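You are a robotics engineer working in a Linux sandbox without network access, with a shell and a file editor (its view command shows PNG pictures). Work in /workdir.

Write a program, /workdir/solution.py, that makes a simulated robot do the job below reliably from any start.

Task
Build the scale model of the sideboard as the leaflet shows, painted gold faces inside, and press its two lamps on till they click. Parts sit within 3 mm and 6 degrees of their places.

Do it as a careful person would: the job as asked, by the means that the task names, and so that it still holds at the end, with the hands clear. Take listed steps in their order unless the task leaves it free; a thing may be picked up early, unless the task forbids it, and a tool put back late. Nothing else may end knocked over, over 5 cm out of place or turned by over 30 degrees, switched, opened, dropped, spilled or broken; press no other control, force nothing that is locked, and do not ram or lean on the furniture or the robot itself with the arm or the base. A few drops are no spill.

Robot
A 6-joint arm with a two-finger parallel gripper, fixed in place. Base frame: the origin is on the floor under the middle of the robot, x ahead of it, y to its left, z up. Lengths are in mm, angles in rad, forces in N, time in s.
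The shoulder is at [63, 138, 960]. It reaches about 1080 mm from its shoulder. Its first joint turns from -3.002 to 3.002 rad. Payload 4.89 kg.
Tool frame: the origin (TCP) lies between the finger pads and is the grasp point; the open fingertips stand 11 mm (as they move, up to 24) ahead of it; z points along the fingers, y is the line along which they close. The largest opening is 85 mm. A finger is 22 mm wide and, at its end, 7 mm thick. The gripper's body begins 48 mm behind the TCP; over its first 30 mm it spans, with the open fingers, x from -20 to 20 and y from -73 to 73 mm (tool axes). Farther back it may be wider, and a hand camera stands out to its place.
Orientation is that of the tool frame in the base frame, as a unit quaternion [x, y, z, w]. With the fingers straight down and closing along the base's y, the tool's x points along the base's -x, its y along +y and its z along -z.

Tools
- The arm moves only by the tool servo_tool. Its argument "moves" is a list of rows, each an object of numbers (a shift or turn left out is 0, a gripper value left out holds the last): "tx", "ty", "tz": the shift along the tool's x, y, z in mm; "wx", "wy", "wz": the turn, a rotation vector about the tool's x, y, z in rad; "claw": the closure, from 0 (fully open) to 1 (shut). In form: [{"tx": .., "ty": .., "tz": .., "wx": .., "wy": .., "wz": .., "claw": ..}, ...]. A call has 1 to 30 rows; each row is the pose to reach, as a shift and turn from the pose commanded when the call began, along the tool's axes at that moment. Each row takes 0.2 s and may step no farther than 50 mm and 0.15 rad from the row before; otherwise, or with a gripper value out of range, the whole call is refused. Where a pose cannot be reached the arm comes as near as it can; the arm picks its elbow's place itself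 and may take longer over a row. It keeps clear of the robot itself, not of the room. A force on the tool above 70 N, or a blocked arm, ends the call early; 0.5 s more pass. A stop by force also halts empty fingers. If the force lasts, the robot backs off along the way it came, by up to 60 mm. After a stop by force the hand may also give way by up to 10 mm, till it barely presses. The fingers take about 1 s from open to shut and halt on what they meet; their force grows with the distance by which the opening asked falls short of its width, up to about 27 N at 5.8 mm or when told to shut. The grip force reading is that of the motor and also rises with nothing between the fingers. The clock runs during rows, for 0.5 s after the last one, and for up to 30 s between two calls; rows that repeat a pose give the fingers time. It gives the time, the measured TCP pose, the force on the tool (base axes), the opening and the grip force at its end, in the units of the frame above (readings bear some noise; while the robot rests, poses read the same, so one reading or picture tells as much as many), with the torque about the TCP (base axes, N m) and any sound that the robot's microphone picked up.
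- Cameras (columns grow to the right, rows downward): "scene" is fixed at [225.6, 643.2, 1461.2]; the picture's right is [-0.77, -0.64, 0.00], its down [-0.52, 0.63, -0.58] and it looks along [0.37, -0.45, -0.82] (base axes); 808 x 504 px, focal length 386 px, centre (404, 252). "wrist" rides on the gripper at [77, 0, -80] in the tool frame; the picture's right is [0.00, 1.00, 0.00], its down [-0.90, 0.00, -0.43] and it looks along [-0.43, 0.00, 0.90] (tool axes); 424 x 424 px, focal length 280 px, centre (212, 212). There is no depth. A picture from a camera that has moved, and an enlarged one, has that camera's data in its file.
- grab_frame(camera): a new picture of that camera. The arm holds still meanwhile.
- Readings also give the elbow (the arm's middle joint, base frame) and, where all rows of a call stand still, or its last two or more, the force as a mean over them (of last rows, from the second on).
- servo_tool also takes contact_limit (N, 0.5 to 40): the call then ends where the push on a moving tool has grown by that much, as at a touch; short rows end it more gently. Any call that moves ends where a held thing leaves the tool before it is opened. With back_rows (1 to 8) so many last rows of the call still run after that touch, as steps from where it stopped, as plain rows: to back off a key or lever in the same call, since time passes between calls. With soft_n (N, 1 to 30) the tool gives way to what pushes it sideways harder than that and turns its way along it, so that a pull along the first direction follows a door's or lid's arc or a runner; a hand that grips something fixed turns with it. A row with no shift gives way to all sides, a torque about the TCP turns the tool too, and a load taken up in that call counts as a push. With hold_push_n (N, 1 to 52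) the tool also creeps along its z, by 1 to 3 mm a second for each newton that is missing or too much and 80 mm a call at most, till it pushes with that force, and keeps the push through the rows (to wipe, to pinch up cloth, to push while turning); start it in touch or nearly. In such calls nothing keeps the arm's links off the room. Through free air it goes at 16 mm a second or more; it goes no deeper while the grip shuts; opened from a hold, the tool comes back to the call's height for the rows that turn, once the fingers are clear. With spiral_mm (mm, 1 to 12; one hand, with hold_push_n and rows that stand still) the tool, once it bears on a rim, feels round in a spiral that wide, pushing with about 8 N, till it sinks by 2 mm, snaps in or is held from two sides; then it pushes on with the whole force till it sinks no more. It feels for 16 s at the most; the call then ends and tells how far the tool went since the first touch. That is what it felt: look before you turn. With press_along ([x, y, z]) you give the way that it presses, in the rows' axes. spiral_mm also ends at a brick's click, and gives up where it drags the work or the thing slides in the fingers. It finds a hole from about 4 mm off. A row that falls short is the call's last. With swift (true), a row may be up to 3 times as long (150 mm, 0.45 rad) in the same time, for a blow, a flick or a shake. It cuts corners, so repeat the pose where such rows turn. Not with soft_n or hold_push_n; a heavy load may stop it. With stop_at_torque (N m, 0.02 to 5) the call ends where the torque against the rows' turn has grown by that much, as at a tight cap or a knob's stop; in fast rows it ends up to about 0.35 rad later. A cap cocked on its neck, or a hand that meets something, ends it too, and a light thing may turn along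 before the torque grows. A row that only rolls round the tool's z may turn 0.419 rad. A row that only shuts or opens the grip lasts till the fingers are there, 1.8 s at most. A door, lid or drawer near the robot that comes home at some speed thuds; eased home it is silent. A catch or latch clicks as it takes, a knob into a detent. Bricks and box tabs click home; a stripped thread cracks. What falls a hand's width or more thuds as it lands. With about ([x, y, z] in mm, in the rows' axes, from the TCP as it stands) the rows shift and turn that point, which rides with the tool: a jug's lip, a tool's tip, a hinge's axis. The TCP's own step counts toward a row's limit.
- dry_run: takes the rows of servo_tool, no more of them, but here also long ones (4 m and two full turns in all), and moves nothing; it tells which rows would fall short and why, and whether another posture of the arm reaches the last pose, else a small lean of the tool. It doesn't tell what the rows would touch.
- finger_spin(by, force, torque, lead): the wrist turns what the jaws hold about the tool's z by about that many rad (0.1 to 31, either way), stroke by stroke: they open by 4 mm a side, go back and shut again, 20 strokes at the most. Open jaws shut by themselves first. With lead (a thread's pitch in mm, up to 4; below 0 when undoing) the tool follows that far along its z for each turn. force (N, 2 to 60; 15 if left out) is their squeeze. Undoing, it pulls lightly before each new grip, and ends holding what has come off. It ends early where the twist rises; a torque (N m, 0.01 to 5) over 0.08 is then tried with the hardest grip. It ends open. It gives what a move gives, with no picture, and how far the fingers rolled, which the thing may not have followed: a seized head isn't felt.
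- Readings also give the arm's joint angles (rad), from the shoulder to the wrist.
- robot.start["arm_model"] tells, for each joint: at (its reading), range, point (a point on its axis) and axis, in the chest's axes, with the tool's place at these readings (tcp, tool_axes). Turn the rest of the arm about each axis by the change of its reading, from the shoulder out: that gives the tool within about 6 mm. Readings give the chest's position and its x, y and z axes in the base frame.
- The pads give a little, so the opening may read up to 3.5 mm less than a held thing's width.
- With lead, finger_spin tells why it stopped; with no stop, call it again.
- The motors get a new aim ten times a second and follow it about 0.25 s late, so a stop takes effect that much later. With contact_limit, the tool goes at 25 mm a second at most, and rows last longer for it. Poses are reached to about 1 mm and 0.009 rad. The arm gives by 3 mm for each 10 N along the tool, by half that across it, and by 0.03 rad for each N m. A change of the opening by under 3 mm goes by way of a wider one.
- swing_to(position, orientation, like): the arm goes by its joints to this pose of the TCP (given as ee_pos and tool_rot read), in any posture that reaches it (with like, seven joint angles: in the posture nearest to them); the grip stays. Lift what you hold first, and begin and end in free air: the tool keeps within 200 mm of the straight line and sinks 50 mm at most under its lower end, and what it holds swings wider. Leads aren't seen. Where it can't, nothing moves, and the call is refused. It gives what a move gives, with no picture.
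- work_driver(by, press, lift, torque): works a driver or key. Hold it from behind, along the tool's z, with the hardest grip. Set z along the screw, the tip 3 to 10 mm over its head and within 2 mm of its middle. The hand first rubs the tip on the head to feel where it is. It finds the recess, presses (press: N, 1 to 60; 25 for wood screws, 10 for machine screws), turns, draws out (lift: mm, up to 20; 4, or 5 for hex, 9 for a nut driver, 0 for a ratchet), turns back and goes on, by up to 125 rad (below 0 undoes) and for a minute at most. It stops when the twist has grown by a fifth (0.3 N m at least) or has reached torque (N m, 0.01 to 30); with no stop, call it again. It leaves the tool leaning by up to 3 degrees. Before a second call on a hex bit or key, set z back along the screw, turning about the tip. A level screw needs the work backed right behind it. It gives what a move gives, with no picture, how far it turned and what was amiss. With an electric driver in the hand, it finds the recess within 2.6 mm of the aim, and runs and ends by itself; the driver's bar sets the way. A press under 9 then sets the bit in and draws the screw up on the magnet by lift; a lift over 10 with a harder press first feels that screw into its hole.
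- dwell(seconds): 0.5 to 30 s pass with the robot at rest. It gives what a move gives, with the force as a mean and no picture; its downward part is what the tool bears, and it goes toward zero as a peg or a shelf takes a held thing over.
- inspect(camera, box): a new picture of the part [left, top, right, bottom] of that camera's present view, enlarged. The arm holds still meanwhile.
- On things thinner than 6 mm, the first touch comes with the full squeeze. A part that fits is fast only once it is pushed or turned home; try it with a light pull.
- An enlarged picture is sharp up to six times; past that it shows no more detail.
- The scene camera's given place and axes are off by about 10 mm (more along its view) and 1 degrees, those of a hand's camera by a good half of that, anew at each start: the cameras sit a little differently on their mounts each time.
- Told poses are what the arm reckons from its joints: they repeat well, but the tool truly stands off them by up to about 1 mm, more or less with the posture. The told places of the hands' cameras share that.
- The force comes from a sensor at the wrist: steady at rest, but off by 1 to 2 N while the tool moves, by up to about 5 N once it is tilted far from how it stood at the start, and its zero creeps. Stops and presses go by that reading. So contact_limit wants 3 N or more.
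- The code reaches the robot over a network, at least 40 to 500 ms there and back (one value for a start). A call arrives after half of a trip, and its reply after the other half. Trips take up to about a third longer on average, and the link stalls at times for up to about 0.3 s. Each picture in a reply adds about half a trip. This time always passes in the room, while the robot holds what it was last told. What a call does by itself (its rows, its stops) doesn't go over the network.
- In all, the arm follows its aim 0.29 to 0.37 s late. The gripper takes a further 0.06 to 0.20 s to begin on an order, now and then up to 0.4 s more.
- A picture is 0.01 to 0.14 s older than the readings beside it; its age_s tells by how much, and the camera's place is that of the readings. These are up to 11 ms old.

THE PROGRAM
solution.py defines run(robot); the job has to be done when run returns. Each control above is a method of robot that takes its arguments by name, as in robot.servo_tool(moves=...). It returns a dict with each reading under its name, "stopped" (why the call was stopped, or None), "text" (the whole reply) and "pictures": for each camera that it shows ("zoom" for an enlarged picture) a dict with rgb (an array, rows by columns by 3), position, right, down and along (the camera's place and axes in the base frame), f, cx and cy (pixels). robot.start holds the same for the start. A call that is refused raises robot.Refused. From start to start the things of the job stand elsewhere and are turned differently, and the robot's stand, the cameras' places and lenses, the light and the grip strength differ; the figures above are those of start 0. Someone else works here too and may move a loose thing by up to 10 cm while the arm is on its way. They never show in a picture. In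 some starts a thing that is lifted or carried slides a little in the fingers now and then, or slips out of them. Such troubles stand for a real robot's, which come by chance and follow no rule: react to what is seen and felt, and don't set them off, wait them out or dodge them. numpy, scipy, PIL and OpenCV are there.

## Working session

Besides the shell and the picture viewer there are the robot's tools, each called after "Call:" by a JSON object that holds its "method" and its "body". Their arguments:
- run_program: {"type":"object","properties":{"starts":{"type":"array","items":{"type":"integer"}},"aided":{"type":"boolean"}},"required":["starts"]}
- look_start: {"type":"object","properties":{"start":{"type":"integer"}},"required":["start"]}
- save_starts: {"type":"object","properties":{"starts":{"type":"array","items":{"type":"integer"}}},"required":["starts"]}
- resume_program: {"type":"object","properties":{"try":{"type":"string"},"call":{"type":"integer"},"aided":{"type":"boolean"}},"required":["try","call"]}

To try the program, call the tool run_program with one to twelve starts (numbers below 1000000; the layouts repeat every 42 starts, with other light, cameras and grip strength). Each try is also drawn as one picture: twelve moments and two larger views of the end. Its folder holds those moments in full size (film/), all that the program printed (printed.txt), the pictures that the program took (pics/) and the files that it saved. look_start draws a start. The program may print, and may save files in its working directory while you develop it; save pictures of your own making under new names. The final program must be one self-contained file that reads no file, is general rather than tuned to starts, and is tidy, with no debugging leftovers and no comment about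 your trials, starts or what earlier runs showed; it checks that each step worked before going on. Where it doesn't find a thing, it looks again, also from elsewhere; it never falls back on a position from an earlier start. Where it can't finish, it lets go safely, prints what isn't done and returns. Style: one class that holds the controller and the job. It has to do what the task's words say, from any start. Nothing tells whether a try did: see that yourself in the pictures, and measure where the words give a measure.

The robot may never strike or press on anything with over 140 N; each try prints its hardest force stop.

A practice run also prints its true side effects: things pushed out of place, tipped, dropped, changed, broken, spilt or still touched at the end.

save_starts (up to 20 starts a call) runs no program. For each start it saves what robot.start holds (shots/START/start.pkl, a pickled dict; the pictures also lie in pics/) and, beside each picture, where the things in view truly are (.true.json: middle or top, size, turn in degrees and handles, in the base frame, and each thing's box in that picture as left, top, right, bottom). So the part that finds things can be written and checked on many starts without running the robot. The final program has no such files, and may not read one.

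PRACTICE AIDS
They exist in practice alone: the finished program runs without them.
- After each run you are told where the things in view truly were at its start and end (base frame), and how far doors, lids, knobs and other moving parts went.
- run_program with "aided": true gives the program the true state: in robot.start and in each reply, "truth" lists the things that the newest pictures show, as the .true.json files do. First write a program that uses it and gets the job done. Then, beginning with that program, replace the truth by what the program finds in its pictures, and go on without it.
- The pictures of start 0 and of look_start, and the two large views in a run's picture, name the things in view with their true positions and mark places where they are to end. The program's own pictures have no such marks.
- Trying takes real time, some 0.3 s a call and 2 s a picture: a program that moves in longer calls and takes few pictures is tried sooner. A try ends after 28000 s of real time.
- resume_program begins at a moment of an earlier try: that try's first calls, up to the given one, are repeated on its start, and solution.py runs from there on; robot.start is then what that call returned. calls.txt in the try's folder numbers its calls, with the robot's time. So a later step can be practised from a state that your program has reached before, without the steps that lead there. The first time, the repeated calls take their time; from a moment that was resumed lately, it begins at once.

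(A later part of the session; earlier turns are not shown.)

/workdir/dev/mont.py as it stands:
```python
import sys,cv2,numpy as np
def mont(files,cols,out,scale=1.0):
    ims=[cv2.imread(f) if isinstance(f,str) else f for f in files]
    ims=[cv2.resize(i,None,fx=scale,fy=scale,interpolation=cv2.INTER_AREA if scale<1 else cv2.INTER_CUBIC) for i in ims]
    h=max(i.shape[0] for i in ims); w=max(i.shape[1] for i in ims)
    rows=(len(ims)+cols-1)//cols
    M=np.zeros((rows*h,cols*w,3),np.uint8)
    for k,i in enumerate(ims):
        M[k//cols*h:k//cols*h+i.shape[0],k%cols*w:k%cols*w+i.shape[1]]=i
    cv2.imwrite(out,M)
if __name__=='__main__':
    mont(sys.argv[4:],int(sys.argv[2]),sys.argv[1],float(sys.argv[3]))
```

```bash
cd /workdir; cat src/e_survey.py; cat dev/h_dbg.py
```

```text
    # ------------------------------------------------------------------ the first look round

    def calibrate(self, views):
        """Finds how the hand camera really sits on its mount, from views of the base."""
        start, corners = self.base.pose, np.array(LINES["base"])[:, 0]
        sights = []
        for view in views:
            self.base.pose = start
            if self.fit([self.base], [view], (20, 20, 20, 1.5, 1.5, 2), tries=4000) > 0.6:
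                sights.append((view, self.project(view, self.eye(view), apply(self.base.pose, corners))))
        if len(sights) < 4:
            raise Trouble("the base is not seen clearly enough")

        def misses(values):
            self.base.pose = start @ shift(*values[:3]) @ turn(Z, values[3])
            self.mount_error = from_twist(values[4:] / [1, 1, 1, 200, 200, 200])
            return np.ravel([self.project(view, self.eye(view), apply(self.base.pose, corners)) - pixels
                             for view, pixels in sights])

        misses(least_squares(misses, np.zeros(10), loss="soft_l1").x)
        score = self.fit([self.base], views, (3, 3, 3, 0.01, 0.01, 1), tries=0, mount_spread=(3, 3, 3, 1, 1, 1))
        self.bench.pose = shift(z=self.base.pose[2, 3])
        return score

    @staticmethod
    def lookalikes(kind, pose):
        """A pose and those others that could be mistaken for it."""
        if kind not in PANELS:
            return [pose]
        turns = [np.eye(4)] + [turn(Z, 180)] * (kind != "divider")
        if pose[2, 2] < 0.9:
            turns += [flip @ turn(Y, 180) for flip in turns]
        return [pose @ shift(z=PANEL_HEIGHT / 2) @ flip @ shift(z=-PANEL_HEIGHT / 2) for flip in turns]

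    def plausibility(self, thing, views):
        """1 for a part in plain sight that rests on something; less if it is hidden, floats, sinks in or was a dead end."""
        if thing.kind not in PAINTS:
            return 1.0
        boxes, shape = self.boxes_of(self.others(thing)), SHAPES[thing.kind]
        sunk, afloat = (self.distance(apply(thing.pose, self.skin(some, 5)), boxes).min() for some in (shape[:1], shape))
        shown = np.mean([len(self.seen_edges(view, thing)[0]) for view in views])
        tried = any(np.linalg.norm(self.middle(thing) - place) < 20 for place in thing.dead_ends)
        return min(1.0, np.sqrt(shown / 150)) / (1 + (max(-sunk - 2, afloat - 3, 0) / 4) ** 2 + 0.4 * tried)

    def rank(self, thing, views, spread, guesses):
        """Fits a thing from each guess. Returns the scores for edges, paint and place with the poses, the best first."""
        ranking = [(0.0, thing.pose)]
        for thing.pose, tries in itertools.product(guesses, (0, 4800)):
            score = self.fit([thing], views, spread, tries=tries) * (0.3 + 0.7 * self.likeness(thing, views))
            ranking.append((score * self.plausibility(thing, views), thing.pose))
        return sorted(ranking, key=lambda pair: -pair[0])

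    def identify(self, thing, views, spread, guesses):
        """Gives a thing the best pose that these guesses lead to, and returns its score."""
        score, thing.pose = self.rank(thing, views, spread, guesses)[0]
        return score

    def patch_guesses(self, thing, views, grid):
        """The poses that patches of a thing's paint suggest for it, all over the grid."""
        known = [other for other in self.others(thing, self.bench) if other.kind not in RACKS or thing.kind in RACKS]
        guesses = []
        for paint, length, breadth, height, pose in PATCHES[thing.kind]:
            plan = self.plan_view(views, paint, grid, height, known)
            for patch in self.match_patch(plan, grid, length, breadth, 3):
                if patch[:3, 1] @ self.outward(patch[:3, 3]) < 0:
                    patch = patch @ turn(Z, 180)
                guesses += [shift(z=self.bench.pose[2, 3] + height) @ patch @ turn(Z, yaw) @ pose
                            for yaw in ((0, 180) if thing.kind in PANELS else (0,))]
        return guesses

    def search(self, thing, views, grid, spread):
        return self.identify(thing, views, spread, self.patch_guesses(thing, views, grid))

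    def find_leaflet(self, views, grid):
        """The leaflet's foot is the long straight side that the largest patch of paper turns to the robot."""
        paper = (self.plan_view(views, "paper", grid, 5, [self.base]) > 0.6).astype(np.uint8)
        _, labels, stats, _ = cv2.connectedComponentsWithStats(cv2.morphologyEx(paper, cv2.MORPH_CLOSE, np.ones((7, 7))))
        if len(stats) < 2:
            return
        patch = labels == 1 + np.argmax(stats[1:, cv2.CC_STAT_AREA])
        points = np.column_stack([grid[0][patch], grid[1][patch], np.full(patch.sum(), self.bench.pose[2, 3])])
        feet = []
        for yaw in range(-45, 46, 2):
            axes = frame(np.zeros(3), np.cross(self.outward(points.mean(0)), Z), Z) @ turn(Z, yaw)
            x, y, z = apply(inv(axes), points).T
            front = np.percentile(y, 0.5)
            foot = x[y < front + 30]
            feet.append((len(foot), [axes @ shift(middle, front, z[0]) for middle in (foot.min() + 210, foot.max() - 210)]))
        guesses = [pose for _, poses in sorted(feet, key=lambda foot: -foot[0])[:3] for pose in poses]
        self.identify(self.add("leaflet", guesses[0]), views, (30, 20, 1, 1, 0.5, 5), guesses)

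    def look_down(self, target, heading=None, tilt=10):
        """A wide picture from high above the bench."""
        self.go_to_see(target, 435 / np.cos(np.radians(tilt)), heading, tilt, floor=320)
        return self.shoot()

    def find_base(self):
        """Finds the base from high above: first where the fixed camera suggests, then all along the bench."""
        scene = self.make_view(self.robot.start["pictures"]["scene"], "scene")
        grid = self.grid_round(SHOULDER + 200 * X, 900, 5)
        paint, length, breadth, height, _ = PATCHES["base"][0]
        hints = self.match_patch(self.plan_view([scene], paint, grid, height), grid, length, breadth, 2)
        places = [hint[:3, 3] for hint in hints] + [apply(turn(Z, yaw), 700 * X) for yaw in (0, 30, 60, -30, 90, -60)]
        base = SimpleNamespace(kind="base", pose=np.eye(4))
        for place in places:
            place = np.r_[place[:2], BENCH_HEIGHT]
            try:
                view = self.look_down(place)
            except Trouble:
                continue
            if self.search(base, [view], self.grid_round(place, 330, 4), (15, 15, 15, 0.01, 0.01, 4)) > 0.7:
                self.base = self.add("base", base.pose)
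                return view
        raise Trouble("the base is not to be seen")

    def survey(self):
        """Finds the base, calibrates the hand camera on it and maps the rest of the bench."""
        self.bench.pose = shift(z=BENCH_HEIGHT - 20)
        self.set_width(OPEN)
        views = [self.find_base()]
        origin, close = self.base.pose, []
        for swing, tilt in ((0, 8), (85, 28), (85, -2), (0, 45), (-85, -2), (-85, 28)):
            self.go_to_see(self.middle(self.base), 260, apply(turn(Z, swing), origin[:3, 1]), tilt, self.base, floor=170)
            close.append(self.shoot())
        self.calibrate(close)
        self.built = [self.base]
        origin = self.base.pose
        for x, y, tilt in ((280, -20, 10), (280, 220, 32), (0, 220, 32), (-320, 220, 32), (-320, -20, 10)):
            views.append(self.look_down(apply(origin, [x, y, 0]), origin[:3, 1], tilt))
        self.white["wrist"] = np.median([view.grey[:2] for view in views if self.colours(view) is not None], axis=0)
        grid = self.grid_round(origin[:3, 3], 580, 4)
        self.find_leaflet(views, grid)
        for kind in RACKS:
            if self.search(self.add(kind, np.eye(4)), views, grid, (12, 12, 1, 0.1, 0.1, 5)) < 0.45:
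                self.things.pop()
        for rack in self.of_kind(*RACK_SLOTS):
            self.read_rack(rack)
        for kind in ("shelf", "top", "lamp", "divider", "end panel", "back panel") + DOORS:
            while len(self.of_kind(kind)) < sum(step == kind for step, _ in STEPS):
                part = self.add(kind, origin)
                score = self.search(part, views, grid, ANY_WAY if kind in PANELS else (10, 10, 1.5, 1, 1, 7))
                part.sure, part.lost = score > 0.55 and kind not in PANELS, score < 0.15
        bare = np.nan_to_num(self.plan_view(views, "bare", grid, 0)).astype(np.float32)
        free = cv2.blur(bare, (27, 27))[::8, ::8] > 0.96
        self.bare_spots = [np.array([x, y, origin[2, 3]]) for x, y in zip(*(g[::8, ::8][free] for g in grid))]

    def read_rack(self, rack):
        """Finds which panels stand in a rack's slots, and which way round."""
        kinds, places = RACK_SLOTS[rack.kind]
        views = []
        for swing in (-55, 55) if rack.kind == "end rack" else (0,):
            self.go_to_see(self.middle(rack) + 35 * Z, 250, apply(turn(Z, swing), self.base.pose[:3, 1]), 45, rack)
            views.append(self.shoot())
        slots = [rack.pose @ shift(x, y, RACK) @ turn(Z, yaw) for x, y, yaw in places]
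        panels = [self.add(kinds[0], slot) for slot in slots]
        readings = [{None: (0.35, slot)} for slot in slots]
        for part, slot, reading in zip(panels, slots, readings):
            for part.kind in sorted(set(kinds) - {None}):
                score = self.identify(part, views, (5, 3, 0.3, 0.3, 0.3, 2), self.lookalikes(part.kind, slot))
                reading[part.kind] = score, part.pose
        order = max(itertools.permutations(kinds), key=lambda row: sum(r[kind][0] for r, kind in zip(readings, row)))
        for part, kind, reading in zip(panels, order, readings):
            part.kind = kind if reading[kind][0] > 0.35 else None
            part.pose, part.sure = reading[part.kind][1], True
            self.slots.append((rack, part.pose))
        self.things = [thing for thing in self.things if thing.kind]

import pickle,time,traceback
np.set_printoptions(precision=1,suppress=True,linewidth=170)
B=SideboardBuilder
import builtins,re
DET=open('detail.txt','w')
def det(*a):
    t=re.sub(r' +',' ',' '.join(map(str,a)).replace('np.float64','').replace('array','').replace('[ ','[').replace(' ]',']')); DET.write(t+'\n'); DET.flush(); return t
def print(*a,**k):
    t=det(*a)
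    if 'slipped out' not in t: builtins.print(t[:150].replace('; trying again',''))
    if 'study' in t and 'True' in t: LOSS[0]=0
def _ov(b,view,things,label):
    S=2;im=cv2.resize(np.clip(view.rgb[...,::-1],0,255).astype(np.uint8),None,fx=S,fy=S,interpolation=cv2.INTER_CUBIC)
    for t in things:
        if t.kind=='bench': continue
        _,px,_=b.seen_edges(view,t)
        for x,y in (px+0.5)*S-0.5: cv2.circle(im,(int(x*16),int(y*16)),14,(255,0,255) if t is things[0] else (255,255,0),-1,cv2.LINE_AA,4)
    cv2.putText(im,label,(4,24),cv2.FONT_HERSHEY_SIMPLEX,0.8,(0,255,255),2,cv2.LINE_AA); return im
def tw(T): t=to_twist(T); t[3:]=np.degrees(t[3:]); return t
def state(b): return dict(things=[(t.kind,t.pose.copy(),getattr(t,'sure',0)) for t in b.things],lost=[t.lost for t in b.things],steps=[([i for i,t in enumerate(b.things) if t is s.part],s.done) for s in b.steps],hold_i=[i for i,h in enumerate(holds(b.held.kind)) if h is b.hold] if b.held else [],mount=b.mount_error,white=dict(b.white),tool=b.tool,grasp=b.grasp,bias=b.reading_bias,
    held=[i for i,t in enumerate(b.things) if t is b.held],built=[[i for i,t in enumerate(b.things) if t is q][0] for q in b.built],slots=[(r.kind,s) for r,s in b.slots],bare=b.bare_spots,call=NC[0])
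LOSS=[0]; TRUTH=[[]]; QUIET=[0]; NC=[0]; LOG=[]; NV=[0]
class Rob:
    def __init__(s,r): s._r=r; s.start=r.start; s.Refused=r.Refused
    def __getattr__(s,n):
        f=getattr(s._r,n)
        def g(**k):
            NC[0]+=1; r=f(**k); tr=r.get('truth'); TRUTH[0]=(tr.get('things',[]) if isinstance(tr,dict) else tr) if tr else TRUTH[0]
            if n=='servo_tool' and not QUIET[0] and (r['stopped'] and 'as much as was asked' not in r['stopped'] or r.get('heard')): det(f'    #{NC[0]} {str(r["stopped"])[17:100]} w={r["width"]}',r.get('heard',''))
            return r
        return g
_shoot=B.shoot
def shoot(b,*a,**k):
    v=_shoot(b,*a,**k); NV[0]+=1; v.n=NV[0]; b.last=v
    LOG.append(dict(n=v.n,view=SimpleNamespace(rgb=v.rgb.astype(np.uint8),told=v.told,camera=v.camera,width=v.width,f=v.f,centre=v.centre),state=state(b),truth=TRUTH[0])); return v
B.shoot=shoot
def snap(b,name,first=None):
    th=([first] if first else [])+b.others(first); cv2.imwrite(f'v{b.last.n:03}_{name.replace(" ","")}.jpg',_ov(b,b.last,th,f'{b.last.n} {name}'))
def rel(b,t): T=inv(b.base.pose)@t.pose; return np.r_[T[:3,3],np.degrees(np.arctan2(T[1,0],T[0,0])),np.degrees(np.arccos(np.clip(T[2,2],-1,1)))]
def wrap(name,after):
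    f=getattr(B,name)
    def g(b,*a,**k):
        pre=(b.base.pose.copy() if b.base else None); r=f(b,*a,**k); after(b,r,pre,*a); return r
    setattr(B,name,g)
_fit=B.fit
def fit(b,things,views,*a,**k):
    r=_fit(b,things,views,*a,**k); b.scores=(getattr(b,'scores',[])+[round(r,2)])[-2:]
    if traceback.extract_stack()[-2].name=='confirm': det(f'  pre v{b.last.n} {r:.2f}',rel(b,things[0])); snap(b,'pre '+things[0].kind,things[0])
    return r
B.fit=fit
wrap('survey',lambda b,r,pre:(det('mount',tw(b.mount_error),'base',b.base.pose[:3,3],len(b.bare_spots)),[det(' ',t.kind,rel(b,t),t.sure) for t in b.things[2:] if t.kind not in RACKS]))
wrap('read_rack',lambda b,r,pre,rack:snap(b,rack.kind))
wrap('study',lambda b,r,pre,p:((det if r and b.base and not LOSS[0] else print)(f'  study v{b.last.n} {p.kind} {r} {b.best:.2f}',rel(b,p),terr(b,p)),snap(b,'study '+p.kind,p)))
NAME={'divider':'divider','end panel':'end panel','back panel':'long','left door':'left-hand','right door':'right-hand','shelf':'shelf','top':'top','lamp':'lamp'}
MID={'divider':(0,0,26),'end panel':(0,2.5,26),'back panel':(0,0,26),'left door':(0,-1,26),'right door':(0,-1,26),'shelf':(0,0,2.5),'top':(0,0,1.5),'lamp':(0,0,44.5)}
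def terr(b,p):
    c=apply(p.pose,MID[p.kind]); ts=[t for t in TRUTH[0] if NAME[p.kind] in t['name']]
    if not ts: return ''
    t=min(ts,key=lambda t:np.linalg.norm(np.array(t['centre'])-c))
    return f"true-est {p.pose[:3,:3].T@(np.array(t['centre'])-c)} tilt {t.get('tilt')}/{np.degrees(np.arccos(min(1,p.pose[2,2]))):.0f}"
wrap('measure_grasp',lambda b,r,pre,v,*sl:(det(f'  grasp v{b.last.n} #{NC[0]} {r:.2f}',tw(b.grasp@b.hold.pose)[[0,2,4]],terr(b,b.held)),snap(b,'aim '+b.held.kind,b.held)))
wrap('push_home',lambda b,r,pre,p,g,h:(det if r else print)(f'  home {p.kind} #{NC[0]} {r}',tw(inv(g)@p.pose)))
wrap('check',lambda b,r,pre,q:((det if r else print)(f'  seated {q.kind} v{b.last.n} {r} {b.scores}',np.array(b.misfit(q.part,q.seat)),terr(b,q.part),'t',b.reading['t']),snap(b,'check '+q.kind,q.part)))
wrap('rummage',lambda b,r,pre,p,pl:(det(f'  rummage v{b.last.n} {p.kind} {r} {b.best:.2f}',rel(b,p),terr(b,p)),snap(b,'rum '+p.kind,p)))
for _n in ('drag','press','set_down','find_model'): wrap(_n,lambda b,r,pre,*a,_n=_n:print(f'  {_n} #{NC[0]}'))
wrap('plan',lambda b,r,pre,p,seat,*a:det(f'{p.kind} #{NC[0]}',None if r is None else (r[0].width,tw(r[0].pose)[:3],(p.pose@r[0].pose)[2,2].round(2),round(r[0].cost,1),r[1][0][0].kind)))
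wrap('follow_base',lambda b,r,pre,v:det(f'  base v{b.last.n} {max(b.scores)}',tw(inv(pre)@b.base.pose)[[0,1,5]]))
_send=B.send
def send(b,*a,**k):
    p=b.held
    if p: t0=p.taken_from; z0=b.tool[:3,3].copy(); tz=(t0@inv(b.grasp))[:3,3]
    try: return _send(b,*a,**k)
    except Trouble as e:
        if p: print(f'  LOST #{NC[0]} {p.kind} w{b.hold.width} at',rel(b,p)[:3].round()); LOSS[0]=1
        raise
B.send=send
_rank=B.rank
def rank(b,thing,views,spread,guesses):
    r=_rank(b,thing,views,spread,guesses); b.best=r[0][0]
    if thing.kind in MID: det('   id',thing.kind,[round(float(x[0]),2) for x in r[:4]])
    return r
B.rank=rank
def judge(b):
    if not b.base: return
    b.shoot()
    if not TRUTH[0]: return
    base=[t for t in TRUTH[0] if 'base' in t['name']]
    if not base: return print('JUDGE no base')
    T=shift(*base[0]['centre'][:2],740)@turn(Z,base[0]['yaw']); out=[]
    for k,seat in STEPS:
        c=apply(T@seat,MID[k]); ts=[t for t in TRUTH[0] if NAME[k] in t['name']]
        t=min(ts,key=lambda t:np.linalg.norm(np.array(t['centre'])-c)) if ts else None
        out.append('%.1f'%np.linalg.norm(np.array(t['centre'])-c) if t else '?')
    print('JUDGE',*out)
def unplain(o):
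    if isinstance(o,tuple) and len(o)==2 and isinstance(o[0],str) and o[0]=='nd': return np.array(o[1])
    if isinstance(o,tuple) and len(o)==2 and isinstance(o[0],str) and o[0]=='ns': return SimpleNamespace(**unplain(o[1]))
    if isinstance(o,dict): return {k:unplain(v) for k,v in o.items()}
    if isinstance(o,(list,tuple)): return type(o)(unplain(v) for v in o)
    return o
def restore(rob):
    st=unplain(RES); w=dict(st['wrist']); w['rgb']=np.zeros(w['rgb'],np.uint8)
    rob.start=dict(rob.start); rob.start['pictures']=dict(wrist=w); b=B(rob)
    b.things=[]
    for k,p,s in st['things']: b.add(k,p).sure=s
    b.bench=b.things[0]; b.base=b.things[1]; b.mount_error=st['mount']; b.white=st['white']; b.tool=b.measured=st['tool']; b.grasp=st['grasp']; b.reading_bias=st['bias']
    b.held=b.things[st['held'][0]] if st['held'] else None; b.built=[b.things[i] for i in st['built']]; b.slots=[(b.of_kind(k)[0],s) for k,s in st['slots']]; b.bare_spots=st['bare']
    for t,l in zip(b.things,st['lost']): t.lost=l
    for q,(i,d) in zip(b.steps,st['steps']): q.part=b.things[i[0]] if i else None; q.done=d
    if b.held: b.hold=holds(b.held.kind)[st['hold_i'][0]]
    NC[0]=st['call']; NV[0]=st['n']; B.survey=lambda b:None
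    return b
def run(robot):
    rob=Rob(robot); b=restore(rob) if 'RES' in globals() else B(rob); t=time.process_time()
    try: globals().get('experiment',B.run)(b)
    except Exception: builtins.print(traceback.format_exc()[-700:])
    judge(b); print('t',b.reading['t'],'cpu',round(time.process_time()-t),'calls',NC[0],'pics',NV[0])
    pickle.dump(dict(log=LOG,start=rob.start,end=state(b)),open('log.pkl','wb'))
```

```bash
cd /workdir; ls runs/025_start15 | head -8; grep -n "lamp" runs/025_start15/detail.txt | head -5; awk '/^top #/{f=1} f' runs/025_start15/detail.txt | cut -c1-170 | head -70
```

```text
calls.txt
detail.txt
film
film.png
log.pkl
pics
printed.txt
solution.py
16: id lamp [0.59, 0.59, 0.41, 0.41]
17: id lamp [0.41, 0.41, 0.0]
31: lamp [-340.1 246.1 -0.4 45.2 0.4] True
32: lamp [-340.5 -149.7 0.2 45.2 0.2] False
170: id lamp [0.8, 0.8, 0.8, 0.8]
top #303 (60, ([-60. , 0. , 14.1]), (-1.0), -5.8, 'base')
 pre v108 0.70 [-106.9 -109.9 8.5 -3.4 0.3]
 pre v109 0.70 [-107.1 -110.2 8.5 -3.3 0.3]
 grasp v110 #311 0.52 [-0.1 -0.7 -0.2] true-est [-0.1 0. 0.9] tilt 0/0
 grasp v111 #316 0.60 [-0.2 -0.7 0.3] true-est [-1.9 0.6 0.7] tilt 0/0
 base v112 0.78 [-0.1 0. 0.]
 grasp v113 #319 0.66 [-0.2 -0.6 0.3] true-est [-1.8 0.1 1.6] tilt 0/0
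 home top #320 True [0. -0.3 5.1 -0.2 0.1 -0.1]
 base v114 0.8 [0. -0.1 -0.]
 seated top v114 True [0.8, 0.63] [0.9 0.7 0.4] true-est [0.6 -0.1 -0.3] tilt 0/0 t 709.3
 id lamp [0.8, 0.8, 0.8, 0.8]
 id lamp [0.81, 0.81, 0.81, 0.81]
 study v116 lamp True 0.81 [-339.6 -149.2 0. 44.6 0.1] true-est [0.2 0. -0.7] tilt 0/0
lamp #330 (44.0, ([0. , 0. , 85.1]), (-1.0), 0.0, 'base')
 pre v117 0.81 [-339.8 -149.1 0.1 44.8 0.1]
 pre v118 0.85 [-339.6 -148.9 0.1 44.8 0.1]
 grasp v119 #337 0.78 [0.3 0.4 0.3] true-est [0.3 -0.5 -0.7] tilt 0/0
 grasp v120 #340 0.81 [0.4 0.3 0.3] true-est [-0.1 -0.2 -0.8] tilt 0/0
 base v121 0.88 [-0. 0. -0.]
 grasp v122 #343 0.78 [0.4 0.2 0.3] true-est [0.3 -1.2 -0.4] tilt 0/0
 grasp v123 #345 0.78 [0.4 0.2 0.3] true-est [0.8 -0.7 -0.5] tilt 0/0
 #346 the force on the tool changed by as much as was asked; the commanded pose now lies w=43.6 snap
 home lamp #346 True [0.5 -0. 0.7 -0.1 0.1 0.2]
 base v124 0.67 [-0.1 -5.9 0.1]
 seated lamp v124 False [0.67, 0.59] [3.6 4. 0.4] true-est [0.5 1.7 -4.1] tilt 0/0 t 761.7
 id lamp [0.78, 0.77, 0.77, 0.77]
 id lamp [0.78, 0.78, 0.78, 0.78]
 study v126 lamp True 0.78 [92.7 5.6 120.5 -1.2 0.1] true-est [0.6 -0.2 -1.1] tilt 0/0
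lamp #355 (44.0, ([0. , 0. , 85.1]), (-1.0), 0.0, 'base')
 pre v127 0.87 [92.7 5.6 120.5 -0.9 0.1]
 pre v128 0.87 [92.9 5.9 120.5 -0.9 0.1]
 grasp v129 #363 0.69 [0.3 0.4 -0.] true-est [0.5 -0.5 -1.1] tilt 0/0
 grasp v130 #366 0.78 [0.3 0.4 -0.1] true-est [0.6 -0.6 -0.4] tilt 0/0
 base v131 0.51 [0. 0. -0.]
 grasp v132 #369 0.75 [0.4 0.3 -0.1] true-est [-0.1 -0.2 -0.5] tilt 0/0
 grasp v133 #373 0.77 [0.4 0.3 -0.1] true-est [-0.1 -0.9 -0.9] tilt 0/0
 home lamp #373 False [-0.1 2.8 8.8 -0.1 -0.2 -0.1]
 grasp v134 #376 0.77 [0.4 0.3 -0.1] true-est [0.3 -0.6 -0.6] tilt 0/0
 grasp v135 #378 0.76 [0.4 0.3 -0.1] true-est [0.3 -0.3 -0.9] tilt 1/0
 grasp v136 #380 0.77 [0.3 0.3 -0.1] true-est [-0.1 -0. -0.9] tilt 0/0
 grasp v137 #384 0.76 [0.3 0.3 -0.] true-est [-0.3 -0.4 -1.] tilt 0/1
 home lamp #384 False [-0.7 -2. 8.9 -0.5 -0.3 0.1]
 grasp v138 #387 0.77 [0.3 0.3 -0.] true-est [-0.1 -0.2 -0.9] tilt 0/1
 grasp v139 #389 0.78 [0.3 0.3 -0.] true-est [0.4 -0.6 -0.8] tilt 0/0
 grasp v140 #391 0.77 [0.3 0.3 -0.] true-est [0.6 -0.5 -0.8] tilt 0/0
 grasp v141 #395 0.78 [0.2 0.2 0.4] true-est [-0. -1. -0.7] tilt 0/0
 home lamp #395 False [-2.5 0.7 8.6 -0.3 0.4 0.1]
 grasp v142 #398 0.78 [0. 0.2 0.9] true-est [0.3 -0.4 -0.7] tilt 1/1
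 grasp v143 #400 0.77 [0. 0.2 1.] true-est [0.4 -0.7 -0.8] tilt 0/0
 grasp v144 #402 0.77 [0. 0.2 1.] true-est [0.4 -0.9 -1.] tilt 0/0
 grasp v145 #406 0.77 [-0.7 0.1 3.3] true-est [0.6 -0.8 -1.3] tilt 2/2
 home lamp #406 False [-1.8 -4.2 8.2 -1.2 1.3 0.1]
the lamp does not go in; trying again
lamp #408 (44.0, ([0. , 0. , 85.1]), (-1.0), 0.0, 'base')
 grasp v146 #410 0.79 [-0.8 0.2 3.4] true-est [0.7 -1. -1.1] tilt 0/0
 base v147 0.49 [0. 0. -0.]
 grasp v148 #413 0.76 [-0.8 0.2 3.4] true-est [0.3 -0.7 -1.] tilt 0/0
 grasp v149 #415 0.76 [-0.8 0.2 3.3] true-est [0.3 -0.3 -0.8] tilt 0/0
 grasp v150 #417 0.76 [-0.8 0.2 3.3] true-est [0.3 -0.6 -1.5] tilt 0/0
 grasp v151 #421 0.63 [-2.4 -0. 8.7] true-est [0.9 -0.6 -1.6] tilt 6/6
 home lamp #421 False [-4.6 -1.9 6.7 -3.2 4.6 0.1]
 grasp v152 #424 0.67 [-2.8 0.2 9.4] true-est [0.6 -0.3 -0.9] tilt 1/1
 grasp v153 #426 0.69 [-2.8 0.3 9.4] true-est [-0. -0.6 -0.9] tilt 0/0
 grasp v154 #428 0.70 [-2.8 0.3 9.3] true-est [-0.1 -0.6 -0.8] tilt 0/0
 grasp v155 #432 0.71 [-2.9 0.2 9.5] true-est [-0. -0.9 -1.] tilt 0/0
 home lamp #432 False [0.8 2. 8.9 0.2 -0. 0.2]
 grasp v156 #435 0.72 [-2.9 0.3 9.6] true-est [0.3 -0.9 -0.9] tilt 0/0
 grasp v157 #437 0.73 [-2.9 0.3 9.6] true-est [0.4 -0.9 -0.9] tilt 0/0
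 grasp v158 #439 0.71 [-2.9 0.3 9.6] true-est [0.1 -0.6 -1.] tilt 0/0
 grasp v159 #443 0.73 [-2.9 0.2 9.7] true-est [0.1 -0.2 -0.9] tilt 0/0
```

```bash
cd /workdir; awk '/^end panel #/{f=1} f' runs/025_start17/detail.txt | grep -v "   id " | cut -c1-170 | head -110
```

```text
end panel #82 (5, ([0. , 0. , 64.4]), (-1.0), 0.0, 'base')
 pre v33 0.72 [229.9 84.8 15.8 89.7 0.1]
 pre v34 0.68 [229.9 84.7 15.8 89.7 0.1]
 grasp v35 #91 0.62 [-0.3 -0. -0.2] true-est [0.1 -0.5 0.9] tilt 0/0
 #93 the held thing left the tool; the commanded pose is now the measured one w=0.0 
 LOST #93 end panel w5 at [185. 89. 113.]
the end panel slipped out of the fingers; trying again
 id end panel [0.57, 0.56, 0.56, 0.53]
 id end panel [0.56, 0.56, 0.56, 0.56]
 rummage v39 end panel True 0.56 [179.3 63.1 4.7 178.2 86.7] true-est [-0.2 -2. 0.5] tilt 86/87
 id end panel [0.64, 0.64, 0.64, 0.64]
 id end panel [0.64, 0.64, 0.64, 0.64]
 study v41 end panel True 0.64 [179.1 63.3 5.7 178.1 85.9] true-est [-0.5 -0.7 0.6] tilt 86/86
end panel #107 None
end panel #107 None
end panel #107 None
end panel #107 None
end panel #107 None
end panel #107 ((49.0), ([ 0. , -16.8, 58.]), (-0.67), 5.5, 'base')
 drag #112
 id end panel [0.66, 0.66, 0.56, 0.49]
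 id end panel [0.67, 0.67, 0.67, 0.67]
 study v43 end panel True 0.67 [177.9 26.1 7.8 -178.8 89.9] true-est [-0.1 -0.4 0.2] tilt 90/90
end panel #118 None
end panel #118 ((49.0), ([ 0. , -16.8, 46.]), (-0.62), 4.2, 'base')
 drag #123
 id end panel [0.43, 0.43, 0.41, 0.39]
 id end panel [0.43, 0.43, 0.42, 0.42]
 study v45 end panel True 0.43 [180.8 -65.7 8.3 4.2 91.5] true-est [0.3 -0.6 -0.6] tilt 90/91
end panel #129 None
end panel #129 ((49.0), ([ 0. , -17.7, 43.7]), (-0.68), 4.2, 'base')
 drag #134
 id end panel [0.25, 0.15, 0.15, 0.14]
 id end panel [0.31, 0.25, 0.25, 0.24]
 study v47 end panel False 0.31 [179.8 -105. 8.6 3.9 90.4] true-est [0.9 0.3 -2.4] tilt 90/90
 id end panel [0.61, 0.61, 0.5, 0.5]
 id end panel [0.61, 0.61, 0.61, 0.61]
 rummage v51 end panel True 0.61 [177. -55.2 7.4 -175.8 90.3] true-est [-0.4 -1. 0.3] tilt 90/90
 id end panel [0.71, 0.7, 0.7, 0.7]
 id end panel [0.72, 0.71, 0.71, 0.71]
 study v53 end panel True 0.72 [176.9 -54.8 7.9 -175.9 90.4] true-est [-0.5 -0.5 0.7] tilt 90/90
end panel #154 ((49.0), ([ 0. , -21. , 55.7]), (-0.69), 7.8, 'base')
 pre v54 0.69 [176.7 -54.3 7.9 -176.1 90.3]
 pre v55 0.70 [176.5 -52.5 7.9 -175.8 90.3]
 grasp v56 #161 0.57 [-1.3 1.7 0.1] true-est [-1.4 -1.5 4.5] tilt 90/90
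 #162 the held thing left the tool; the commanded pose is now the measured one w=0.0 
 LOST #162 end panel w49.0 at [177. -50. 40.]
the end panel slipped out of the fingers; trying again
 id end panel [0.58, 0.58, 0.58, 0.58]
 id end panel [0.59, 0.59, 0.59, 0.59]
 rummage v60 end panel True 0.59 [177.2 -58.9 12.8 -174.5 96.9] true-est [-0.6 -1.5 -0.2] tilt 97/97
 id end panel [0.68, 0.68, 0.66, 0.66]
 id end panel [0.67, 0.67, 0.67, 0.66]
 study v62 end panel True 0.67 [176.8 -58.5 13.3 -174.6 96.5] true-est [-0.7 -0.8 0.3] tilt 97/97
end panel #177 ((49.0), ([ 0. , -21.7, 29.3]), (-0.68), 7.8, 'base')
 pre v63 0.72 [176.6 -58.8 13.3 -174.8 96.5]
 pre v64 0.74 [176.6 -58. 13.3 -174.8 96.5]
 grasp v65 #184 0.48 [1. 0.6 0.] true-est [-1. -0.8 1.] tilt 97/97
 #186 : the held thing left the tool; the commanded pose is now the measured one w=0.0 
 LOST #186 end panel w49.0 at [-65. -129. 85.]
the end panel slipped out of the fingers; trying again
 id end panel [0.71, 0.71, 0.71, 0.71]
 id end panel [0.71, 0.71, 0.71, 0.71]
 rummage v69 end panel True 0.71 [ 16.2 -163.3 11.3 -113.2 99.5] true-est [0.4 -1.3 0.6] tilt 98/99
 id end panel [0.72, 0.72, 0.72, 0.72]
 id end panel [0.73, 0.73, 0.73, 0.72]
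 study v71 end panel True 0.73 [ 15.8 -163.2 11.9 -113.1 99.] true-est [0.4 -0.5 1.1] tilt 98/99
end panel #201 ((49.0), ([ 0. , -21. , 55.7]), (-0.57), 7.8, 'base')
 pre v72 0.53 [ 15.7 -163.3 11.9 -113. 99.]
 pre v73 0.56 [ 16.4 -163.6 11.9 -113. 99.]
 grasp v74 #209 0.53 [-0.9 -0.8 -0.1] true-est [0. -0.3 -0.7] tilt 98/99
 grasp v75 #213 0.73 [-0.5 1.5 -1.3] true-est [0.2 -0.3 1.2] tilt 1/1
 base v76 0.81 [0.1 0. -0.]
 grasp v77 #216 0.73 [-0.5 1.5 -1.3] true-est [0. -0.7 0.8] tilt 1/0
 grasp v78 #218 0.74 [-0.5 1.5 -1.3] true-est [0.3 -1. 0.9] tilt 0/0
 home end panel #219 True [0.5 0.4 0. -0.1 -0.1 -0.1]
 base v79 0.81 [-0. -0. -0.]
 seated end panel v79 True [0.81, 0.66] [0.8 -0.7 1.] true-est [0. 0.9 1.4] tilt 0/1 t 631.6
end panel #224 (5, ([0. , 0. , 64.4]), (-1.0), 0.0, 'base')
 pre v80 0.68 [350.1 85.3 15.9 -89.9 0.2]
 pre v81 0.75 [350.2 84.9 15.9 -89.7 0.2]
 grasp v82 #233 0.56 [0.4 -0.1 -0.1] true-est [-0.9 0.4 0.9] tilt 0/0
 grasp v83 #238 0.47 [0.4 0.3 -0.1] true-est [-3.1 -0.9 -21.5] tilt 15/0
 base v84 0.77 [-0.1 -0. 0.]
something is in the way of the end panel; trying again
end panel #241 (5, ([0. , 0. , 64.4]), (-1.0), 0.0, 'base')
 grasp v85 #243 0.50 [0.4 0.1 -0.1] true-est [-3.9 -0.6 -21.9] tilt 14/0
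 base v86 0.8 [0. 0. 0.]
something is in the way of the end panel; trying again
end panel #246 (5, ([0. , 0. , 64.4]), (-1.0), 0.0, 'end rack')
 grasp v87 #248 0.50 [0.4 -0.2 -0.1] true-est [-3.4 -0.5 -22.] tilt 14/0
something is in the way of the end panel; trying again
end panel #250 (5, ([0. , 0. , 64.4]), (-1.0), 0.0, 'base')
 grasp v88 #252 0.44 [0.4 -0.2 -0.1] true-est [-4.2 -0.2 -21.5] tilt 14/0
 base v89 0.79 [-0. -0. 0.]
something is in the way of the end panel; trying again
end panel #255 (5, ([0. , 0. , 64.4]), (-1.0), 0.0, 'end rack')
 grasp v90 #257 0.47 [0.4 0.2 -0.1] true-est [-4.1 -0.4 -21.4] tilt 14/0
something is in the way of the end panel; trying again
end panel #259 (5, ([0. , 0. , 64.4]), (-1.0), 0.0, 'base')
 grasp v91 #261 0.45 [0.4 0.1 -0.1] true-est [-4.1 -0.5 -21.5] tilt 14/0
 base v92 0.76 [0. 0.1 0.]
something is in the way of the end panel; trying again
end panel #264 (5, ([0. , 0. , 64.4]), (-1.0), 0.0, 'end rack')
 grasp v93 #266 0.51 [0.4 0.3 -0.1] true-est [-4.3 -0.1 -21.5] tilt 14/0
something is in the way of the end panel; trying again
end panel #268 (5, ([0. , 0. , 64.4]), (-1.0), 0.0, 'base')
 grasp v94 #270 0.46 [0.4 0.3 -0.1] true-est [-4.4 -0.6 -21.7] tilt 13/0
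 base v95 0.78 [0. -0. -0.]
something is in the way of the end panel; trying again
```

```bash
cd /workdir; python3 dev/mont.py /tmp/m.png 2 0.7 runs/025_start15/v124* runs/025_start15/v114* runs/025_start17/v082* runs/025_start17/v083*
```

```text
(no output)
```

View /tmp/m.png

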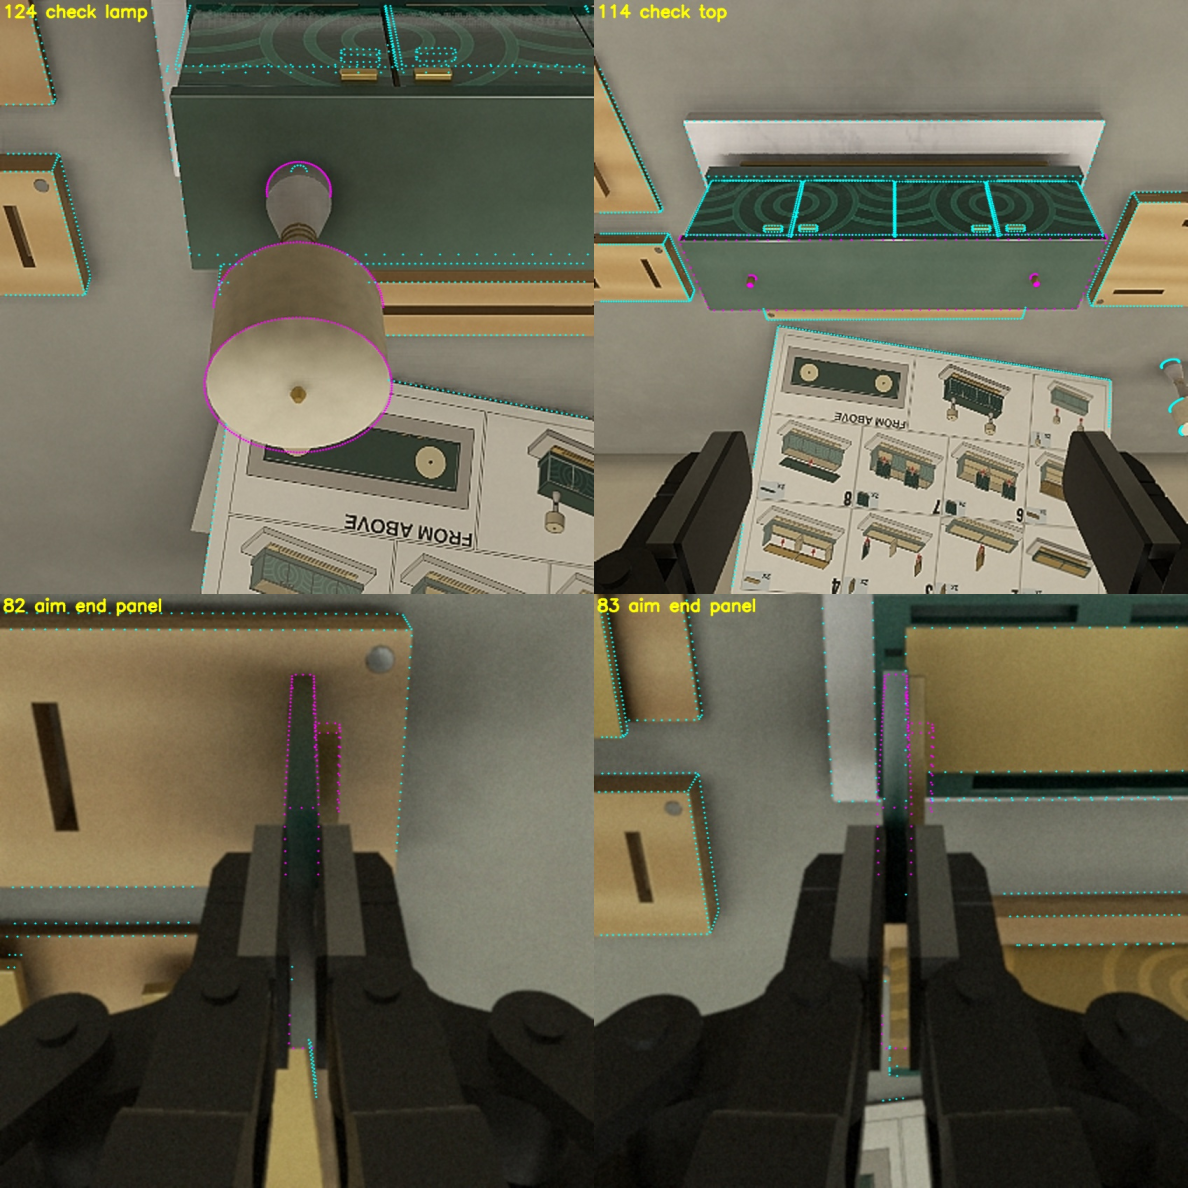

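```bash
cd /workdir; awk '/^shelf #/{f=1} f' runs/025_start19/detail.txt | cut -c1-170 | head -75; ls runs/025_start19 | grep -i shelf | head -40 | tr '\n' ' '
```

```text
shelf #133 (45, ([0. , 0. , 15.5]), (-1.0), -9.8, 'base')
 pre v49 0.70 [245.4 -39.4 14.2 -90. 0.1]
 pre v50 0.73 [244.5 -40. 14.2 -90. 0.1]
 grasp v51 #142 0.67 [0. -0.5 0.2] true-est [-0.1 -0.1 1.3] tilt 0/0
 grasp v52 #145 0.83 [0.4 -1.1 0.4] true-est [-1. -0.1 -0.1] tilt 18/18
 base v53 0.64 [0.2 -0. -0.]
 grasp v54 #148 0.84 [0.4 -1.1 0.4] true-est [-1.3 -0.6 -0.2] tilt 18/18
 grasp v55 #150 0.83 [0.4 -1.1 0.4] true-est [-1.1 -0.4 0.1] tilt 18/18
 home shelf #155 True [0.2 -0. -0.1 0.2 0.1 0.1]
 base v56 0.79 [-0.1 -0.2 -0.]
 seated shelf v56 False [0.79, 0.78] [1.2 2.3 0.8] true-est [1.2 0.9 -2.8] tilt 0/1 t 341.9
 id shelf [0.76, 0.76, 0.66, 0.66]
 id shelf [0.89, 0.81, 0.77, 0.76]
 study v58 shelf True 0.89 [-64.7 4.4 68.4 -0.1 10.4] true-est [2.2 -1.9 9.7] tilt 0/10
shelf #165 (45, ([0. , 0. , 15.5]), (-0.98), -9.8, 'base')
 pre v59 0.65 [-60.1 3.2 68.4 0. 10.4]
 pre v60 0.57 [-58.8 3.7 68.4 -0.1 10.4]
 grasp v61 #173 0.17 [-3.3 0.1 -0.4] true-est [-7. -0.8 9.5] tilt 0/10
 grasp v62 #177 0.51 [ 2.6 -12.8 0.1] true-est [-1.2 -0.4 -2.8] tilt 25/18
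 base v63 0.29 [-0. 0. -0.]
 grasp v64 #180 0.52 [ 2.4 -11.7 0.3] true-est [-0.8 -0.5 -1.5] tilt 25/18
 #185 the held thing left the tool; the commanded pose is now the measured one w=5.0 
 LOST #185 shelf w45 at [-62. -1. 77.]
the shelf slipped out of the fingers; trying again
 id shelf [0.33, 0.26, 0.25, 0.2]
 id shelf [0.35, 0.33, 0.26, 0.25]
 rummage v68 shelf True 0.35 [-78.7 2. 93.2 -177.9 90.9] true-est [-15.1 -1.4 1.1] tilt 90/91
 id shelf [0.18, 0.16, 0.15, 0.15]
 id shelf [0.22, 0.22, 0.21, 0.21]
 study v70 shelf False 0.22 [-63.4 -2.6 88.2 179.8 89.8] true-est [0.8 0.7 -1.] tilt 90/90
 id shelf [0.38, 0.3, 0.24, 0.23]
 id shelf [0.48, 0.48, 0.34, 0.3]
 rummage v74 shelf True 0.48 [-63. 2.3 88.7 -0.4 90.4] true-est [-1.1 0.1 0.9] tilt 90/90
 id shelf [0.23, 0.23, 0.23, 0.23]
 id shelf [0.23, 0.23, 0.23, 0.23]
 study v76 shelf False 0.23 [-63.5 -2.6 88.2 -0.2 89.6] true-est [-0.7 -0.7 -1.] tilt 90/90
 id shelf [0.34, 0.32, 0.3, 0.28]
 id shelf [0.36, 0.33, 0.32, 0.32]
 rummage v80 shelf True 0.36 [-78.3 -12.2 59.7 -2. 10.3] true-est [10.7 7. 29.5] tilt 90/10
 id shelf [0.52, 0.51, 0.14, 0.14]
 id shelf [0.55, 0.54, 0.54, 0.54]
 study v82 shelf True 0.55 [-65.5 -6.5 70.7 1.1 5.1] true-est [-0. 5.5 15.9] tilt 90/5
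shelf #227 (45, ([0. , 0. , 15.5]), (-1.0), -9.8, 'base')
 pre v83 0.57 [-62.5 -2.1 70.7 0.7 5.1]
 pre v84 0.59 [-62.3 -2.3 70.7 0.7 5.1]
the fingers missed the shelf; trying again
 id shelf [0.55, 0.49, 0.28, 0.28]
 id shelf [0.59, 0.59, 0.58, 0.58]
 study v86 shelf True 0.59 [-63.2 -3. 57.6 0.2 9.6] true-est [-0.7 4.9 28.5] tilt 90/10
shelf #242 (45, ([0. , 0. , 22.8]), (-0.99), 1.2, 'base')
 pre v87 0.80 [-65.5 -0.8 57.6 0.1 9.6]
 pre v88 0.50 [-66.5 -2.1 57.6 0.3 9.6]
the fingers missed the shelf; trying again
 id shelf [0.61, 0.59, 0.46, 0.46]
 id shelf [0.6, 0.6, 0.59, 0.59]
 study v90 shelf True 0.60 [-64.9 -3.7 58.8 -0.1 0.6] true-est [1.2 -4.3 26.7] tilt 81/1
shelf #257 (45, ([0., 0., 19.]), (-1.0), -4.5, 'base')
 pre v91 0.56 [-70.7 -0.3 58.8 -0.1 0.6]
 pre v92 0.55 [-72.7 -0.8 58.8 -0.1 0.6]
the fingers missed the shelf; trying again
 id shelf [0.54, 0.46, 0.24, 0.24]
 id shelf [0.53, 0.53, 0.53, 0.52]
 study v94 shelf True 0.53 [-65.5 -2.8 56.8 0.1 9.6] true-est [1.2 8.3 27.8] tilt 90/10
shelf #272 (45, ([-6.2, 0. , 24.6]), (-0.96), 2.7, 'base')
 pre v95 0.72 [-64.1 -0.5 56.8 0.1 9.6]
 pre v96 0.51 [-63.7 -1.7 56.8 0.1 9.6]
the fingers missed the shelf; trying again
 id shelf [0.65, 0.6, 0.48, 0.48]
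 id shelf [0.69, 0.67, 0.66, 0.65]
 study v98 shelf True 0.69 [-60.4 -2.6 55.8 0.1 10.2] true-est [-3.7 1.6 29.9] tilt 81/10
shelf #287 None
shelf #287 (45, ([0. , 0. , 15.5]), (-0.98), -9.8, 'base')
 drag #294
 id shelf [0.38, 0.38, 0.02, 0.02]
 id shelf [0.39, 0.39, 0.38, 0.38]
v049_preshelf.jpg v050_preshelf.jpg v051_aimshelf.jpg v052_aimshelf.jpg v054_aimshelf.jpg v055_aimshelf.jpg v056_checkshelf.jpg v058_studyshelf.jpg v059_preshelf.jpg v060_preshelf.jpg v061_aimshelf.jpg v062_aimshelf.jpg v064_aimshelf.jpg v068_rumshelf.jpg v070_studyshelf.jpg v074_rumshelf.jpg v076_studyshelf.jpg v080_rumshelf.jpg v082_studyshelf.jpg v083_preshelf.jpg v084_preshelf.jpg v086_studyshelf.jpg v087_preshelf.jpg v088_preshelf.jpg v090_studyshelf.jpg v091_preshelf.jpg v092_preshelf.jpg v094_studyshelf.jpg v095_preshelf.jpg v096_preshelf.jpg v098_studyshelf.jpg v100_studyshelf.jpg v101_preshelf.jpg v103_studyshelf.jpg v104_preshelf.jpg v106_studyshelf.jpg v107_preshelf.jpg v108_preshelf.jpg v110_studyshelf.jpg v111_preshelf.jpg 
```

```bash
cd /workdir; python3 dev/mont.py /tmp/m.png 2 0.7 runs/025_start19/v056* runs/025_start19/v058* runs/025_start19/v070* runs/025_start19/v086*
```

```text
(no output)
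```

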